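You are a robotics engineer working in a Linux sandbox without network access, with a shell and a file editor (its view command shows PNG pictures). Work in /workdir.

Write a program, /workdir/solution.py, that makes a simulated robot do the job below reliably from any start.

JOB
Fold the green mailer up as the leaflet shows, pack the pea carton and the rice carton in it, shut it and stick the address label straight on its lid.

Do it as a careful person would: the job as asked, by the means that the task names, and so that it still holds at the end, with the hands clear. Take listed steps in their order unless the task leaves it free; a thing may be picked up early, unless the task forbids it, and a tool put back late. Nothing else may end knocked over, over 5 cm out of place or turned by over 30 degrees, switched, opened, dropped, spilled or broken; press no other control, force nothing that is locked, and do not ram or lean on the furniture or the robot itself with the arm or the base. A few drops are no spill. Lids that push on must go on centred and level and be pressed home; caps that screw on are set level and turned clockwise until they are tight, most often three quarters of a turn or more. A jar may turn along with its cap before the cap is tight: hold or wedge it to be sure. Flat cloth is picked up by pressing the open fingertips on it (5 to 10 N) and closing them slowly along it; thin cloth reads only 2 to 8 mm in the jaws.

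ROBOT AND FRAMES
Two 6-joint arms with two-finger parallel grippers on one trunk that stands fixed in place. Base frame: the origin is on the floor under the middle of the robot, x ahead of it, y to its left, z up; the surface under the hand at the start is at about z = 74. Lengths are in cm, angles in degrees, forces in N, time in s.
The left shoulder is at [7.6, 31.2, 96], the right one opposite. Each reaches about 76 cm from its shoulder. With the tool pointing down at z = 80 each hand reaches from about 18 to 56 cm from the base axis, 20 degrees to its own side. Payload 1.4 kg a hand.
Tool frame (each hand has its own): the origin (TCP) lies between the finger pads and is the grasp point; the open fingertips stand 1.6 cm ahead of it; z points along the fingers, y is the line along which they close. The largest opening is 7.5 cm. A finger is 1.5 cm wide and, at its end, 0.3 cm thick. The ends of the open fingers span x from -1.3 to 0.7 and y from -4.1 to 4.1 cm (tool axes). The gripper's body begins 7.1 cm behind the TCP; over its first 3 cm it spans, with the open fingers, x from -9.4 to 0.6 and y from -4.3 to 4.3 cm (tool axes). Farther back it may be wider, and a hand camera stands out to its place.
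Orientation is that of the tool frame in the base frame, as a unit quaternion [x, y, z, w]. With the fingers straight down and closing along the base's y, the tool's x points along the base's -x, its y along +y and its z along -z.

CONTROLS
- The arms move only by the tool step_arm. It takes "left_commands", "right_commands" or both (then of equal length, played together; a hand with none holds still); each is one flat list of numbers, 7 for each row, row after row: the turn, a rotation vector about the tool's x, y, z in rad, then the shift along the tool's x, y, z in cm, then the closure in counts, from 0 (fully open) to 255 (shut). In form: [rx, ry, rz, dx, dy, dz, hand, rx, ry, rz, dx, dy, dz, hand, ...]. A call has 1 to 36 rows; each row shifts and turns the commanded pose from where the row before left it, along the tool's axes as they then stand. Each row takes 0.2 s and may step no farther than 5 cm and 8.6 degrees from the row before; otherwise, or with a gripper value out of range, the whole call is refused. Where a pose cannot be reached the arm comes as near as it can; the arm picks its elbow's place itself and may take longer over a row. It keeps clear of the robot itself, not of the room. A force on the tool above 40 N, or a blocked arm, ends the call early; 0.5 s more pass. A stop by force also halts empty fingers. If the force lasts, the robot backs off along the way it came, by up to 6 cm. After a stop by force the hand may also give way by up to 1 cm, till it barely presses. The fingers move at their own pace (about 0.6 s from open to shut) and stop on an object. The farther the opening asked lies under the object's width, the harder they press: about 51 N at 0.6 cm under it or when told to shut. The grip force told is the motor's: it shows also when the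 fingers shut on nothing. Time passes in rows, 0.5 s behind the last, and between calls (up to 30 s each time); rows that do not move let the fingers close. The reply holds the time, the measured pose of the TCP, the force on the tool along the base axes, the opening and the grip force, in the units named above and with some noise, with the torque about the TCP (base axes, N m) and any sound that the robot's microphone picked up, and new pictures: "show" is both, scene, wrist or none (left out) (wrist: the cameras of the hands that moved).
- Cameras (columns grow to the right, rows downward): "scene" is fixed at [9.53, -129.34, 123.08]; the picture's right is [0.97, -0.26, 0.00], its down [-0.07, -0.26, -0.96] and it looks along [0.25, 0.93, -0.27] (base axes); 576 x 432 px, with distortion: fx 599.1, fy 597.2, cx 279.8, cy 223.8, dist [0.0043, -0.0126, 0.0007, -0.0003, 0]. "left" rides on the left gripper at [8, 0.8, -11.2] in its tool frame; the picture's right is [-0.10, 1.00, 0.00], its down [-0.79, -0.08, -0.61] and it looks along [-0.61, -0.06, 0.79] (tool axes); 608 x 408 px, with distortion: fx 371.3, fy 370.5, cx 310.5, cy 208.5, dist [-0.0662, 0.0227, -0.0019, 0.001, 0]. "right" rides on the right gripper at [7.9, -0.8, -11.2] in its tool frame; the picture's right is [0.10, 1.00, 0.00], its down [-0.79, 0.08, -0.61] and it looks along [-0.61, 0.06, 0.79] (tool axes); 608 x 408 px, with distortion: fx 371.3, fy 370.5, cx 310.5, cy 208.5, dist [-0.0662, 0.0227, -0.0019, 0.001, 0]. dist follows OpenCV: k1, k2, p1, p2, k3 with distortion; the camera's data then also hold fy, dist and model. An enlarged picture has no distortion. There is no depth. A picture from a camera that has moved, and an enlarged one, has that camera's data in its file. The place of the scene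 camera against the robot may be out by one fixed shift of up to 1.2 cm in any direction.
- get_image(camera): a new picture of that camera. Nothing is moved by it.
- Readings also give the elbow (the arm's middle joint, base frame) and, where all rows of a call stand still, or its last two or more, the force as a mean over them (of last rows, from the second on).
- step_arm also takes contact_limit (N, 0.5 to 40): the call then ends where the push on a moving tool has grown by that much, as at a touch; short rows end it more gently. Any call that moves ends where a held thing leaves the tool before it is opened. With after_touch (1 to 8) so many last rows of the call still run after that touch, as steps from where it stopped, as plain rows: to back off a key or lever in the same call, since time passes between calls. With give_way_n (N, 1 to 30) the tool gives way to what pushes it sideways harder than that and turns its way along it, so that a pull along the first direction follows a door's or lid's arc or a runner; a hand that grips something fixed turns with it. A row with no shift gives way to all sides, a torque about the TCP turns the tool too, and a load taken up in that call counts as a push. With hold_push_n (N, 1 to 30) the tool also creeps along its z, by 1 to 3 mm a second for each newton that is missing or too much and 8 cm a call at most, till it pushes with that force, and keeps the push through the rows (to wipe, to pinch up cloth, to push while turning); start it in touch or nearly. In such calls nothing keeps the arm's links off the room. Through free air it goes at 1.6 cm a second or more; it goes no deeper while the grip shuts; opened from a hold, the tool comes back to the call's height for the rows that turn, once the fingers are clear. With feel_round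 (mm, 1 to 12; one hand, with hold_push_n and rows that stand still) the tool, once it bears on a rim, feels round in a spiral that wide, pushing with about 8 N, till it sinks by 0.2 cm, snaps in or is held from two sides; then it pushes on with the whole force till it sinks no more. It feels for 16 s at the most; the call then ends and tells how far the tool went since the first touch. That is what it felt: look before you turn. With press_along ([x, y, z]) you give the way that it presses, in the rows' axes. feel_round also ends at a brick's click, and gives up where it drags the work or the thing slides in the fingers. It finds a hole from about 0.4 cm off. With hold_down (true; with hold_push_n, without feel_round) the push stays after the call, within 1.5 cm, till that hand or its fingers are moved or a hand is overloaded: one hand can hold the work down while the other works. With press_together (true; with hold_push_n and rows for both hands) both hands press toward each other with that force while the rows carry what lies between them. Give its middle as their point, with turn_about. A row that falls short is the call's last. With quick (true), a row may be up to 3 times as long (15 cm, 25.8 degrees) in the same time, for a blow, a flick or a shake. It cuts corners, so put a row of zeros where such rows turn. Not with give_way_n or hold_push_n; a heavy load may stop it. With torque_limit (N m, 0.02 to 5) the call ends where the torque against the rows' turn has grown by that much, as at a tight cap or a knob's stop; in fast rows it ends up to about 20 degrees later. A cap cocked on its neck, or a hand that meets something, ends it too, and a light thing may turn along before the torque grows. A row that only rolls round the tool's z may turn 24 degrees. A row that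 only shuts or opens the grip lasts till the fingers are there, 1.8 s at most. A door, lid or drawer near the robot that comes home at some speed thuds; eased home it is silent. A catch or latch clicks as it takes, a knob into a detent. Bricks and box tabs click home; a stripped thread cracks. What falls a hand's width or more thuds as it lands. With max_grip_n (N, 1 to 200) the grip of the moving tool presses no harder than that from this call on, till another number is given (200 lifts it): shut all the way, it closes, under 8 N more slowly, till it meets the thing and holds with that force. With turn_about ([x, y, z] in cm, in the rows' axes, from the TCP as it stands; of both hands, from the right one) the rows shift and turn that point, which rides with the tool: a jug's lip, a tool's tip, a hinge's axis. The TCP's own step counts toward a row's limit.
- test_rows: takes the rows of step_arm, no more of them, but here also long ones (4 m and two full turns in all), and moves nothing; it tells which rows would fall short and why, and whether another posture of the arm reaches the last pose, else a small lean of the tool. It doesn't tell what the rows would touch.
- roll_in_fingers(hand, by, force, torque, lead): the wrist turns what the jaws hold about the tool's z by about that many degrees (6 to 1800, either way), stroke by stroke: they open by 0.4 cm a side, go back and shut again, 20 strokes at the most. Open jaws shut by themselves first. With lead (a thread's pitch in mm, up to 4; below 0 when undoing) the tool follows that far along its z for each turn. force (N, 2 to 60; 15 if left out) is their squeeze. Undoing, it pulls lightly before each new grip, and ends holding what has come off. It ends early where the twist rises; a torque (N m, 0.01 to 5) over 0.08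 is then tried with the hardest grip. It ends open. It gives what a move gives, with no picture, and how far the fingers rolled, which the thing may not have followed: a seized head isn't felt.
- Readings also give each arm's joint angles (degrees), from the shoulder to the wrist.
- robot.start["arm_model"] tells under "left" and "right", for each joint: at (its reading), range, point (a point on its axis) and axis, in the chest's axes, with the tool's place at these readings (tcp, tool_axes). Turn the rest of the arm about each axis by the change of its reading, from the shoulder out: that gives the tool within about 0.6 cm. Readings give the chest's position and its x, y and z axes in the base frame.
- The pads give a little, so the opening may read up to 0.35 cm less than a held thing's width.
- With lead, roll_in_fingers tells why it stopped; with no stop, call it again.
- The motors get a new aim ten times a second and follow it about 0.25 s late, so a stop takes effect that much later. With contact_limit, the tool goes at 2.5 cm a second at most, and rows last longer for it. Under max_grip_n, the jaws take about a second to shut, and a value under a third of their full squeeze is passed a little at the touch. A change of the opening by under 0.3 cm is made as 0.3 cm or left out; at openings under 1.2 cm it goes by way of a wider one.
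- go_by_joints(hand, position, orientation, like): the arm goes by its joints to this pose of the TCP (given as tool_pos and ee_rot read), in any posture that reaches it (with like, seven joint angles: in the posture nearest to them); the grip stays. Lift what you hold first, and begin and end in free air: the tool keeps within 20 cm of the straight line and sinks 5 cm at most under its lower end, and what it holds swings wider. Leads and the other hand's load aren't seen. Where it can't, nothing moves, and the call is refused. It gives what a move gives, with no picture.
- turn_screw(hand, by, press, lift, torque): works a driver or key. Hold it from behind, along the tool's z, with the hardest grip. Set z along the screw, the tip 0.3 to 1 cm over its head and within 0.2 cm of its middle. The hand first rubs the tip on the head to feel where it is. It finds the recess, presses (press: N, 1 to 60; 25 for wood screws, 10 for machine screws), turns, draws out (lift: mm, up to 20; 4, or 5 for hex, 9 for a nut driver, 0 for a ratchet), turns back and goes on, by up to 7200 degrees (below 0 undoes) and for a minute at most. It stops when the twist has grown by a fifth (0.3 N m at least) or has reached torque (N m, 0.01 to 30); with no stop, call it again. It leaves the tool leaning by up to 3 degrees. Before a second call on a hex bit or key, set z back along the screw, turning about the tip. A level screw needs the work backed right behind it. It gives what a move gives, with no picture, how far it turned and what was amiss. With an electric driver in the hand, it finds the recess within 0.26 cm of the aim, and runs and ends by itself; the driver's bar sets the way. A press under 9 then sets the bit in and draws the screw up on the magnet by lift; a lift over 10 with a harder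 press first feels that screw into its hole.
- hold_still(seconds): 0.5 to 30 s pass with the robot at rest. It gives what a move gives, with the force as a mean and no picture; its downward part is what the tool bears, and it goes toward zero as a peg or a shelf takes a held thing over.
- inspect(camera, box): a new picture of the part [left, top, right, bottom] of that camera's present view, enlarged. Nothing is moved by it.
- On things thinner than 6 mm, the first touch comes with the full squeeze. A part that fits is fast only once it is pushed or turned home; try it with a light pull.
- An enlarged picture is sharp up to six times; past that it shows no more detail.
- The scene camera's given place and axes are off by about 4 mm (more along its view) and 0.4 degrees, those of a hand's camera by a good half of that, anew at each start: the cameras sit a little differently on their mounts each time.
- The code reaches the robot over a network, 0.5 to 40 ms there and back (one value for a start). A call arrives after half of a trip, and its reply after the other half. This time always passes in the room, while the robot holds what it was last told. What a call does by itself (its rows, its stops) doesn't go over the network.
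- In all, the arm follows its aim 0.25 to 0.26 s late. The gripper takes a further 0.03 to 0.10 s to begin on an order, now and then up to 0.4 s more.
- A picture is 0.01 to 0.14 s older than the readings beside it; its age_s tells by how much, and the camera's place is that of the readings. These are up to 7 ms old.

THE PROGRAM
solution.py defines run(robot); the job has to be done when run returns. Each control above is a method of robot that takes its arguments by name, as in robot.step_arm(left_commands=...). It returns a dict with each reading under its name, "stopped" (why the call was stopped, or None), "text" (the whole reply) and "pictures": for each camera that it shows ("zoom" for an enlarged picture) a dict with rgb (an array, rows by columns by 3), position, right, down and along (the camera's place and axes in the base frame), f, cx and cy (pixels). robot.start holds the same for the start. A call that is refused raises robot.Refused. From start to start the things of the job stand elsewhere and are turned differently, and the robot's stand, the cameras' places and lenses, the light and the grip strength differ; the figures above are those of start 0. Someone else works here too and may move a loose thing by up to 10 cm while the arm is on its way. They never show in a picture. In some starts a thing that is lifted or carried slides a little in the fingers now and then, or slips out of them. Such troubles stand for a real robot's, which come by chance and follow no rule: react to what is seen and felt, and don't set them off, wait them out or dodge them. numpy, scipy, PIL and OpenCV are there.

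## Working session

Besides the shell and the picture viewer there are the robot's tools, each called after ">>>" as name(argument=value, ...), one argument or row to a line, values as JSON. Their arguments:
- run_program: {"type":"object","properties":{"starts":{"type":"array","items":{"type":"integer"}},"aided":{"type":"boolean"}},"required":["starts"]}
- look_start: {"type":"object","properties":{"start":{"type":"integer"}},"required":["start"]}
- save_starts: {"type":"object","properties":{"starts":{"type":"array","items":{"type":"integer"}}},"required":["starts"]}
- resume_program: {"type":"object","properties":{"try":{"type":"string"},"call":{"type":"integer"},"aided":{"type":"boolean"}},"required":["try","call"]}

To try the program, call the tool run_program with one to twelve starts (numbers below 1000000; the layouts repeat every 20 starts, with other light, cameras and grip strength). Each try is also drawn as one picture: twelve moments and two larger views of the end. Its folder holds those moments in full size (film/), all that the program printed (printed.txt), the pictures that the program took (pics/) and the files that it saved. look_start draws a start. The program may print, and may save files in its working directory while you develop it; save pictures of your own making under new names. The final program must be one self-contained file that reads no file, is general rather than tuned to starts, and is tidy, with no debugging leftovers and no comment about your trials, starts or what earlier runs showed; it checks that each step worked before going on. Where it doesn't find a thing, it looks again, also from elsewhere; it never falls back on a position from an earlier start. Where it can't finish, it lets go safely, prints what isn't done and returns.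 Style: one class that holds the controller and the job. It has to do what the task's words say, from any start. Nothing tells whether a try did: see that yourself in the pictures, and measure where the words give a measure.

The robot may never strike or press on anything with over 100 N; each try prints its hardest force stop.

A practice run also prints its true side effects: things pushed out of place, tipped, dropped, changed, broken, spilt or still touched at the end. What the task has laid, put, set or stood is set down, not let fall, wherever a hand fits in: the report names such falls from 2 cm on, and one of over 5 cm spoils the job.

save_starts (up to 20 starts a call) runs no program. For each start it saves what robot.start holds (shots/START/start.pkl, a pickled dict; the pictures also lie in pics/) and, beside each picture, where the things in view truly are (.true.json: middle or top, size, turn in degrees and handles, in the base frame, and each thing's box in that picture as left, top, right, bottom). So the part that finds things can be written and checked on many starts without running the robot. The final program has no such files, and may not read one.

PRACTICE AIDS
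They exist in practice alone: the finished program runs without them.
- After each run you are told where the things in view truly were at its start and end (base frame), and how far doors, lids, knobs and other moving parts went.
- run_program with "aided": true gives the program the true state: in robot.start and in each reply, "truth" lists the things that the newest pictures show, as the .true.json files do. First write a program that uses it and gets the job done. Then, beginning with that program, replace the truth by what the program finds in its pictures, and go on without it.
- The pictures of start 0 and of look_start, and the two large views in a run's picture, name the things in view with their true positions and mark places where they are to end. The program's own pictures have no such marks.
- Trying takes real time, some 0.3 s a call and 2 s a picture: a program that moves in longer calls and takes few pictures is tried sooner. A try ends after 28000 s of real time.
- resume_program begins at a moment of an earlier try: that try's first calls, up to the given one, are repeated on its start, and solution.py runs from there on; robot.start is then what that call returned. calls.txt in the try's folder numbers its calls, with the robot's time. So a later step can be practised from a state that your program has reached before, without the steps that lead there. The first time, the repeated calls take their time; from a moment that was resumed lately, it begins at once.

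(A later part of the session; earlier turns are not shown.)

View /tmp/a.jpg

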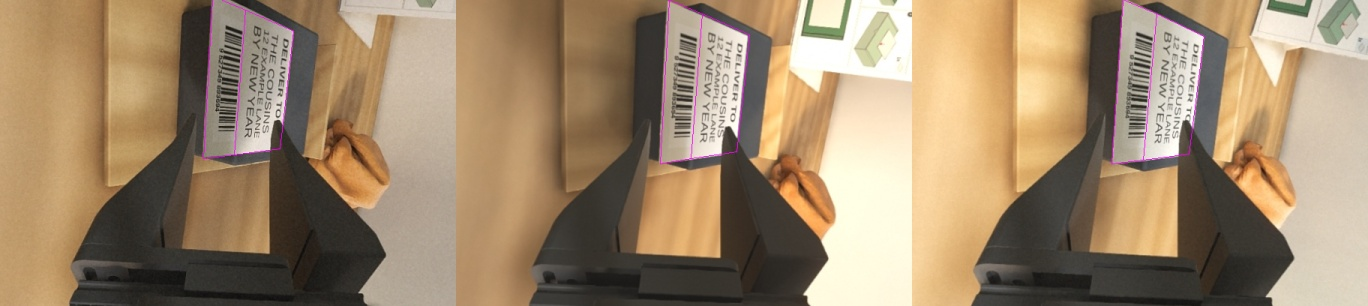

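```bash
cd /workdir; wc -l src/*.py; cat /tmp/g.py; cat src/c_vis.py
```

```text
   197 src/a_head.py
   274 src/b_ctrl.py
   372 src/c_vis.py
   486 src/d_fold.py
   459 src/e_pack.py
     2 src/z_run.py
  1790 total
import sys,json,glob; sys.path.insert(0,'/workdir/tools')
from recs import *
ims=[]
for run in sorted(glob.glob('/workdir/runs/11[25]_start*')):
    run=run.split('/')[-1]; j=job(run); k=0
    for r in recs(run):
        if r['what']=='thing' and r['kind']=='label' and r['step'].startswith('stick') and not r['a'] and len(r['views'])==1 and k<1:
            k+=1; vs=views(j,r); j.mailer=dict(x=42,y=0,yaw=0,z=0.15)
            st,d,ag=j.fit(vs,'label',r['guess'],dict(x=3,y=3,yaw=15,z=0.1)); t=r['T']['address label']
            print(run,r['n'],{k:round(float(v),2) for k,v in d.items()},ag,j.cover(vs,'label',st),np.round([st['x']+1.55*m.cosd(st['yaw'])-t['centre'][0],st['y']+1.55*m.sind(st['yaw'])-t['centre'][1],st['yaw']-t['yaw']-90],2), j.see_thing(vs,'label',r['guess']) is not None)
            if run[-3:] in ('147','157','150'): ims.append(draw(j,vs[0],r['views'][0],'label',st))
sheet(ims,'/tmp/a.jpg')
    # ------------------------------------------------------------------ vision

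    def view(self, camera, picture=None):
        """A picture, undistorted and white-balanced as on the flat blank, with its calibrated camera."""
        if picture is None and camera == 'scene':
            picture = self.zoom(self.origin + self.axes @ vec(5, 0, 5), 31)
        elif picture is None:
            picture = self.robot.get_image(camera=camera)['pictures'][camera]
        lens = np.array([[picture['f'], 0, picture['cx']],
                         [0, picture.get('fy', picture['f']), picture['cy']], [0, 0, 1]], float)
        rgb = picture['rgb']
        if np.any(picture.get('dist', 0)):
            rgb = cv2.undistort(rgb, lens, vec(*picture['dist']))
        rgb = cv2.GaussianBlur(rgb.astype(np.float32), (0, 0), 0.9) + 4
        card = (rgb[..., 1] > 1.2 * rgb[..., 0]) & (rgb[..., 1] > 1.1 * rgb[..., 2])
        if self.edge is None and card.sum() > 4000:
            gain = CARD_COLOUR / np.median(rgb[card], axis=0)
            self.gain[camera] = gain / gain.mean()
        red, green, blue = np.moveaxis(rgb * self.gain[camera].astype(np.float32), -1, 0)
        warmth, light = (red - blue) / (red + blue), (red + green + blue) / 3
        wood = warmth > 0.18
        view = dict(camera=camera, lens=lens, warmth=warmth, greenness=(green - red) / (green + red),
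                    blueness=(blue - green) / (blue + green), maps={}, pale=0.155,
                    light=light / np.median(light[wood] if wood.sum() > 4000 else light))
        view.update(self.camera_pose(camera, picture))
        return dict(view, hidden=self.behind_arms(view))

    def behind_arms(self, view):
        """Where the links of the arms cover the scene camera's picture."""
        mask = np.zeros(view['light'].shape, np.uint8)
        for hand in HANDS if view['camera'] == 'scene' else ():
            joints = self.forward(hand, self.read_joints(hand))[2]
            pixels = self.project(view, joints).astype(np.int32)
            thickness = 10 * view['lens'][0, 0] / np.linalg.norm(joints[2] - view['place'])
            cv2.polylines(mask, [pixels], False, 1, int(thickness))
        return mask > 0

    def zoom(self, point, radius):
        """An enlarged picture of the scene camera's view round a point."""
        scene, way = self.scene, point - self.scene['position']
        scale = scene['f'] / max(way @ scene['along'], 30)
        height, width = scene['rgb'].shape[:2]
        half = vec(1, height / width) * min(radius * scale, width / 2)
        middle = vec(scene['cx'], scene['cy']) + scale * vec(way @ scene['right'], way @ scene['down'])
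        middle = np.clip(middle, half, vec(width, height) - half)
        box = [int(value) for value in (*(middle - half), *(middle + half))]
        return self.robot.inspect(camera='scene', box=box)['pictures']['zoom']

    def camera_pose(self, camera, picture):
        """The camera's true pose, and how a shift and a turn of it depend on the calibration."""
        place = vec(*picture['position'])
        axes = Rotation.from_matrix(np.array([picture['right'], picture['down'], picture['along']]).T).as_matrix()
        slot, jacobian = SLOT[camera], np.zeros((6, len(SPREAD)))
        if camera == 'scene':
            error = self.calibration[slot:slot + 6]
            jacobian[:, slot:slot + 6] = np.eye(6)
            place = place + error[:3]
            return dict(place=place, axes=spin(error[3:]) @ axes, pivot=place, jacobian=jacobian,
                        noise=np.repeat([0.05, 0.02], 3))
        (read_place, read_axes), (tcp, tool) = self.read_pose(camera), self.pose(camera)
        mount = self.calibration[slot + 6:slot + 12]
        place = tcp + tool @ (read_axes.T @ (place - read_place) + mount[:3])
        jacobian[:, slot:slot + 6] = self.slopes(camera, self.read_joints(camera))
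        jacobian[:3, slot:slot + 6] -= self.slopes(camera, HOME)[:3]
        jacobian[:3, slot + 12:slot + 15] = np.eye(3)
        jacobian[:3, slot + 6:slot + 9] = jacobian[3:, slot + 9:slot + 12] = tool
        jacobian[:3, slot + 9:slot + 12] = np.radians(np.cross(tool.T, tcp - place)).T
        return dict(place=place, axes=tool @ spin(mount[3:]) @ read_axes.T @ axes, pivot=tcp, jacobian=jacobian,
                    noise=np.repeat([0.1, 0.25], 3))

    @staticmethod
    def colours(view, kind):
        """Maps of a view: above 0 on the thing's colour; and 1 on it, -1 beside it, 0 where it may be hidden."""
        if kind not in view['maps']:
            warmth, light, greenness = view['warmth'], view['light'], view['greenness']
            if kind == 'mailer':
                inside = np.minimum(greenness - 0.04, -2 * view['blueness'] - 0.04)
            elif kind == 'rice':
                inside = np.minimum(warmth - 0.35, greenness + 0.14)
            elif kind == 'pea':
                inside = np.min([view['pale'] - warmth, warmth, (light - 0.8) / 4, 0.05 - greenness], axis=0)
            else:
                inside = np.minimum(0.09 - warmth, (light - 1.1) / 6)
            if kind != 'mailer':
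                inside = cv2.morphologyEx(cv2.medianBlur(inside, 3), cv2.MORPH_CLOSE, np.ones((13, 13), np.uint8))
            clear = (warmth > view['pale'] + 0.01) | (light > 0.95) | (kind == 'label')
            if kind != 'mailer':
                clear |= greenness > 0.1
            view['maps'][kind] = inside, np.where(inside > 0, 1, -1.0 * (clear & ~view['hidden'])).astype(np.float32)
        return view['maps'][kind]

    @staticmethod
    def project(view, points, error=np.zeros(6)):
        """Pixels of points, for the camera shifted and turned about its pivot by error."""
        turned = spin(error[3:])
        place = view['pivot'] + error[:3] + turned @ (view['place'] - view['pivot'])
        seen = (points - place) @ (turned @ view['axes'] @ view['lens'].T)
        return np.clip(seen[..., :2] / np.maximum(seen[..., 2:], 1e-3), -3000, 3000)

    @staticmethod
    def sample(image, pixels, outside=0.0):
        pixels = pixels.astype(np.float32)
        return cv2.remap(image, pixels[..., 0], pixels[..., 1], cv2.INTER_LINEAR,
                         borderMode=cv2.BORDER_CONSTANT, borderValue=outside)

    @staticmethod
    def faces(kind, state):
        """The flat faces of a thing as (axes, origin, face)."""
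        axes = rz(state['yaw']) @ ry(state.get('pitch', 0)) @ rx(state.get('roll', 0))
        origin = vec(state['x'], state['y'], TABLE + state['z'])
        if kind == 'label':
            return [(axes, origin, LABEL_FACE), (axes @ ry(state.get('bend', 0)), origin, LABEL_END)]
        if kind != 'mailer':
            return [(axes @ turned, origin + axes @ offset, flat) for turned, offset, flat in CARTON_FACES]
        placed = {None: (axes, origin)}
        for name, (parent, point, axis, _) in PANELS.items():
            axes, origin = placed[parent]
            folded = turn(axis, state.get(name, 0))
            placed[name] = axes @ folded, origin + axes @ (point - folded @ point)
        return [(*placed[name], panel[3]) for name, panel in PANELS.items()]

    def silhouette(self, view, faces, error=np.zeros(6)):
        mask = np.zeros(view['light'].shape, np.uint8)
        for axes, origin, (corners, _, _) in faces:
            pixels = self.project(view, corners @ axes.T + origin, error)
            cv2.fillPoly(mask, [(8 * pixels).astype(np.int32)], 1, shift=3)
        return mask

    def cover(self, views, kind, state):
        """Areas in cm2 of the thing (of a carton, its top) that have its colour, and that clearly have not."""
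        faces, areas = self.faces(kind, state)[:1 if kind in ('pea', 'rice') else None], np.zeros(2)
        middle = vec(self.mailer['x'], self.mailer['y'], TABLE) if kind == 'mailer' else faces[0][1]
        for view in views:
            evidence = self.colours(view, kind)[1][self.silhouette(view, faces) > 0]
            scale = np.linalg.norm(middle - view['place']) / view['lens'][0, 0]
            areas += scale ** 2 * vec((evidence > 0).sum(), (evidence < 0).sum())
        return areas

    def locate(self, views, state, span, swing):
        """Try the mailer at all places within span and all turns within swing; give the best."""
        faces, centre = self.faces('mailer', state), vec(state['x'], state['y'], 0)
        points = np.vstack([(0.8 * flat[1] + 0.2 * flat[0].mean(0)) @ axes.T + origin for axes, origin, flat in faces])
        points = points[::1 + len(points) // 160] - centre
        steps = np.arange(-span, span + 0.1, 1.5)
        shifts = np.array([(x, y, 0) for x in steps for y in steps])
        best = []
        for angle in np.arange(-swing, swing + 0.1, 6):
            tried = (points @ rz(angle).T + centre)[None] + shifts[:, None]
            score = -0.003 * np.linalg.norm(shifts, axis=1)
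            for view in views:
                score += self.sample(self.colours(view, 'mailer')[1], self.project(view, tried)).mean(1)
            x, y, _ = centre + shifts[score.argmax()]
            best.append(dict(state, x=x, y=y, yaw=state['yaw'] + angle))
        return max(best, key=lambda tried: self.cover(views, 'mailer', tried) @ (1, -1))

    def patches(self, view, kind, z):
        """Small patches of a carton's or the label's colour on the table, as states; the largest first."""
        xs = np.arange(self.edge + 2, self.edge + 42, 0.25)
        ys = np.arange(-70, -12, 0.25) if kind == 'label' else np.arange(5, 68, 0.25)
        grid = np.stack([*np.meshgrid(xs, ys), np.full((len(ys), len(xs)), TABLE + z + 0.7 * (kind != 'label'))], -1)
        evidence = self.sample(self.colours(view, kind)[1], self.project(view, grid))
        solid = cv2.morphologyEx(np.uint8(evidence > 0), cv2.MORPH_OPEN, np.ones((5, 5)))
        count, parts = cv2.connectedComponents(solid)
        patches = []
        for part in (np.uint8(parts == index) for index in range(1, count)):
            ring = evidence[cv2.dilate(part, np.ones((13, 13))) > cv2.dilate(part, np.ones((5, 5)))]
            if 8 < part.sum() / 16 < 130 and part.sum() == part[1:-1, 1:-1].sum() and (ring < 0).mean() > 0.4:
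                centre, size, yaw = cv2.minAreaRect(np.float32(grid[part > 0][:, :2]))
                yaw = (yaw + 45) % 90 - 45 if kind == 'label' else yaw + 90 * (size[1] > size[0])
                x, y, _ = vec(*centre, 0) - rz(yaw) @ vec(1.55 * (kind == 'label'), 0, 0)
                patches.append((int(part.sum()), dict(x=x, y=y, z=z, yaw=yaw)))
        return [state for _, state in sorted(patches, key=lambda patch: -patch[0])]

    def edge_offsets(self, view, kind, faces, error, reach):
        """For each rim point on the outline: how far out, in cm, the picture shows the thing's edge."""
        sides = [np.sign((view['place'] - origin) @ axes[:, 2]) for axes, origin, _ in faces]
        skin = 0.15 * (kind == 'mailer')

        def rim(placed):
            return np.vstack([flat[1] @ axes.T + origin + skin * side * axes[:, 2]
                              for (axes, origin, flat), side in zip(placed, sides)])

        points = rim(faces)
        pixels = self.project(view, points, error)
        along = np.vstack([side * flat[2] @ axes.T for (axes, _, flat), side in zip(faces, sides)])
        along = self.project(view, points + 0.05 * along, error) - pixels
        normals = along[:, ::-1] * (-1, 1) / (np.linalg.norm(along, axis=1, keepdims=True) + 1e-9)
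        scale = view['lens'][0, 0] / np.linalg.norm(points - view['place'], axis=1)

        def outward(image, distances, outside=0.0):
            return self.sample(image, pixels[:, None] + normals[:, None] * distances[..., None], outside)

        mask = self.silhouette(view, faces, error).astype(np.float32)
        on_outline = (outward(mask, 1.5 + scale[:, None] * vec(0.15, 0.45), 1.0) < 0.3).all(1)
        inside, evidence = self.colours(view, kind)
        distances = np.maximum(reach * scale, 5)[:, None] * np.linspace(-1, 1, 41)
        margin = np.maximum(0.2 * scale, 2.5)[:, None]
        level = outward(inside, distances)
        edge = ((level[:, :-1] > 0) & (level[:, 1:] <= 0) & (outward(evidence, distances - margin)[:, :-1] > 0.9)
                & (outward(evidence, distances + margin)[:, 1:] < -0.9))
        each, nearest = np.arange(len(points)), np.where(edge, np.abs(distances[:, :-1]), 1e9).argmin(1)
        share = level[each, nearest] / (level[each, nearest] - level[each, nearest + 1] + 1e-9)
        offsets = (distances[each, nearest] + share * (distances[:, 1] - distances[:, 0])) / scale
        seen = on_outline & edge[each, nearest]

        def moved(placed, camera_error):
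            return (((self.project(view, rim(placed), camera_error) - pixels) * normals).sum(1) / scale)[seen]

        return offsets[seen], moved

    def fit(self, views, kind, state, free, learn=False):
        """Fit the thing's outline to the views. free: the numbers of its state that may change -> their spread.

        Gives the new state, the spread that is left in those numbers and how many rim points agree.
        With learn, what the views tell about the cameras and the arms goes into the calibration.
        """
        names, count = list(free), len(free)
        jacobian = np.vstack([view['jacobian'] for view in views])
        cameras = jacobian @ self.covariance @ jacobian.T + np.diag(np.hstack([view['noise'] for view in views]) ** 2)
        prior = np.diag(np.r_[1 / vec(*free.values()) ** 2, np.zeros(len(cameras))])
        prior[count:, count:] = np.linalg.inv(cameras)
        start = np.r_[[state.get(name, 0) for name in names], np.zeros(len(cameras))]
        values, nudge = start.copy(), 0.05
        for reach in (5, 5, 4, 3) * learn + (2.5, 2, 1.5, 1, 0.7, 0.5, 0.4, 0.4):
            state = dict(state, **dict(zip(names, values)))
            faces = self.faces(kind, state)
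            nudged = [self.faces(kind, dict(state, **{name: state[name] + nudge})) for name in names]
            normal, gradient, agreeing = prior.copy(), prior @ (start - values), 0
            for index, view in enumerate(views):
                slot = slice(count + 6 * index, count + 6 * index + 6)
                offsets, moved = self.edge_offsets(view, kind, faces, values[slot], reach)
                slopes = np.zeros((len(values), len(offsets)))
                slopes[:count] = [moved(placed, values[slot]) / nudge for placed in nudged]
                slopes[slot] = [moved(faces, values[slot] + nudge * unit) / nudge for unit in np.eye(6)]
                weights = 1 / (1 + (offsets / (0.3 * reach)) ** 2) / (0.1 + 0.3 * reach) ** 2
                normal += (slopes * weights) @ slopes.T
                gradient += slopes @ (weights * offsets)
                agreeing += (np.abs(offsets) < 0.2).sum()
            values = values + np.linalg.solve(normal, gradient)
        left = np.linalg.inv(normal)
        if learn and agreeing > 120:
            gain = self.covariance @ jacobian.T @ prior[count:, count:]
            self.calibration = self.calibration + gain @ values[count:]
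            self.covariance = self.covariance - gain @ (cameras - left[count:, count:]) @ gain.T
        return dict(state, **dict(zip(names, values))), dict(zip(names, np.sqrt(np.diag(left)))), agreeing

    def see_mailer(self, views, angles, span=12, swing=30, learn=False):
        """Update the mailer's pose, and the creases in angles (name -> least and greatest angle)."""
        if self.mailer.get('right inner', 0) > 60:
            contents = [(rz(self.mailer['yaw']), vec(self.mailer['x'], self.mailer['y'], TABLE + z), CONTENTS_FACE)
                        for z in (0.3, 3.1, LID_TOP)]
            for view in views:
                evidence = self.colours(view, 'mailer')[1]
                evidence[(self.silhouette(view, contents) > 0) & (evidence < 0)] = 0

        def score(state):
            return self.cover(views, 'mailer', state) @ (1, -1)

        guesses = [dict(self.mailer, base=0)]
        if 5 < self.mailer.get('back', 0) < 60:
            guesses.append(dict(self.mailer, base=self.mailer['back']))
        moved = max((self.locate(views, guess, span, swing) for guess in guesses), key=score)
        state = max(guesses, key=score)
        if np.hypot(moved['x'] - state['x'], moved['y'] - state['y']) > 2 or abs(moved['yaw'] - state['yaw']) > 7:
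            state = max(state, moved, key=score)
        for name in 2 * list(angles):
            tried = np.r_[state.get(name, 0), np.arange(angles[name][0], angles[name][1] + 1, 10)]
            state[name] = max(tried, key=lambda angle: score(dict(state, **{name: angle}))
                              - 0.04 * abs(angle - self.mailer.get(name, 0)))
        free = dict(x=5, y=5, yaw=10, **dict.fromkeys([*angles, *['base', 'back'] * bool(state['base'])], 10))
        state, _, agreeing = self.fit(views, 'mailer', state, free, learn)
        green, missing = self.cover(views, 'mailer', state)
        if agreeing <= 120 if learn else agreeing < 40 or missing > 0.4 * green:
            return False
        self.mailer = dict(state, yaw=(state['yaw'] + 180) % 360 - 180)
        self.set_frame(self.mailer)
        return True

    def look(self, **expected):
        """Park the hands and measure the mailer, with the creases that the present step may have changed.

        Where it isn't seen, look again from higher up. A blank that has rocked back is tipped down again.
        Gives the views.
        """
        self.mailer.update(expected)
        self.park()
        for higher in (None, via((-8, -16, 26), lean(0, 0, 20), 7.5), via((2, -22, 28), lean(10, 0, 60), 7.5), None):
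            if higher:
                self.both([higher, dict(higher, rows=3)])
            views = [self.view(camera) for camera in SLOT]
            if not self.see_mailer(views, self.loose, *((21, 60) if higher else ())):
                continue
            if self.mailer['base'] < 5:
                return views
            pressing = lean(10, 20, 80)
            self.move(right=[via((1.5, -18.5, 9), pressing), via((1.5, -18.5, 0.3), pressing, rows=12),
                             via((1.5, -18.5, 0.3), pressing, rows=3, force=(0, 0, -3)),
                             via((1.5, -18.5, 3), pressing, rows=4)])
            self.park()
        raise RuntimeError('the mailer is not to be seen')

    def glance(self):
        """Measure the mailer from where the hands are; keep its last pose if it is hidden."""
        self.see_mailer([self.view(self.work), self.view('scene')], {}, 3, 6)

    def see_thing(self, views, kind, guess, strict=False):
        """A carton or the label near the guess, or None. It has to show plainly where the guess may be anything."""
        for view in views if kind == 'pea' else ():
            # Glare pales the wood, so the limit is set halfway between the carton and what lies round it.
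            mask = self.silhouette(view, self.faces(kind, guess))
            ring = cv2.dilate(mask, np.ones((41, 41))) > mask
            if mask.any() and ring.any():
                middle = (np.median(view['warmth'][mask > 0]) + np.median(view['warmth'][ring])) / 2
                view.update(pale=np.clip(middle, 0.1, 0.155), maps={})
        state, doubt, agreeing = self.fit(views, kind, guess, dict(x=3, y=3, yaw=15, z=0.1))
        coloured, missing = self.cover(views, kind, state)
        plain = agreeing >= 28 and coloured > 20 and missing < 0.25 * coloured
        likely = agreeing >= 18 and coloured > 15 and missing < 0.8 * coloured
        return state if max(doubt['x'], doubt['y']) < 0.5 and (plain if strict else likely) else None

    def look_down_at(self, hand, x, y, z):
        """A view from this hand of a place on the table. The arm keeps away from the table's ends."""
        choices = []
        for yaw in range(0, 91, 30):
            self.set_frame(dict(x=x, y=y, yaw=yaw if hand == 'left' else -yaw))
            for back in (4.5, 9, 15):
                point = self.in_base(hand, via((-back, 0, 19.5 + z), lean(1.2 * (back - 4.5)), 7.5))
                miss, joints = self.shortfall(hand, point)
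                choices.append((miss + 0.005 * yaw + 0.1 * back + max(0, 0.9 - joints[2]) * 3
                                + 0.3 * max(0, abs(point['place'][1]) - 42), point))
        point = min(choices, key=lambda choice: choice[0])[1]
        self.move(**{hand: [point, dict(point, rows=4)]})
        return self.view(hand)

    def find(self, kind):
        """Look for a carton or the label: where it was last seen, then all over its side of the table."""
        hand, side, z = ('right', -1, FEEDER_TOP) if kind == 'label' else ('left', 1, 0.9 + CARTON[2] / 2)
        places = [(self.edge + ahead, side * y) for ahead, y in ((15, 38), (27, 34), (7, 36), (18, 50), (20, 20))]
        places[:0] = [(self.found[name]['x'], self.found[name]['y']) for name in (kind, 'pea' * (kind == 'rice'))
                      if name in self.found]
        for x, y in places:
            for _ in range(2):
                view = self.look_down_at(hand, x, y, z)
                patches = self.patches(view, kind, z)
                for patch in patches:
                    state = self.see_thing([view], kind, patch, True)
                    if state:
                        self.found[kind] = state
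                        return state
                if not patches:
                    break
                x, y = patches[0]['x'], np.clip(patches[0]['y'], -56, 52)
        raise RuntimeError(f'the {kind} is not to be seen')

    def find_table_edge(self, views):
        """The x of the table's front edge, where the warm wood ends."""
        xs = np.arange(12, 44, 0.25)
        grid = np.array([[(x, y, TABLE) for y in np.arange(-36, 37, 1.5)] for x in xs])
        steps = []
        for view in views:
            pixels = self.project(view, grid)
            warmth = self.sample(view['warmth'], pixels, np.nan)
            card = self.sample(view['greenness'], pixels) > 0
            gripper = (self.sample(view['light'], pixels) < 0.8) & (warmth < 0.15) & (pixels[..., 1] > 150)
            warmth[card | gripper] = np.nan
            steps.append(np.clip(warmth[6:] - warmth[:-6], -0.1, 0.1))
        steps = np.hstack(steps)
        score = np.nansum(steps, 1) / (np.isfinite(steps).sum(1) + 20)
        if score.max() < 0.025:
            return xs[0]
        return float(np.median(xs[3:-3][score > 0.8 * score.max()]))
```

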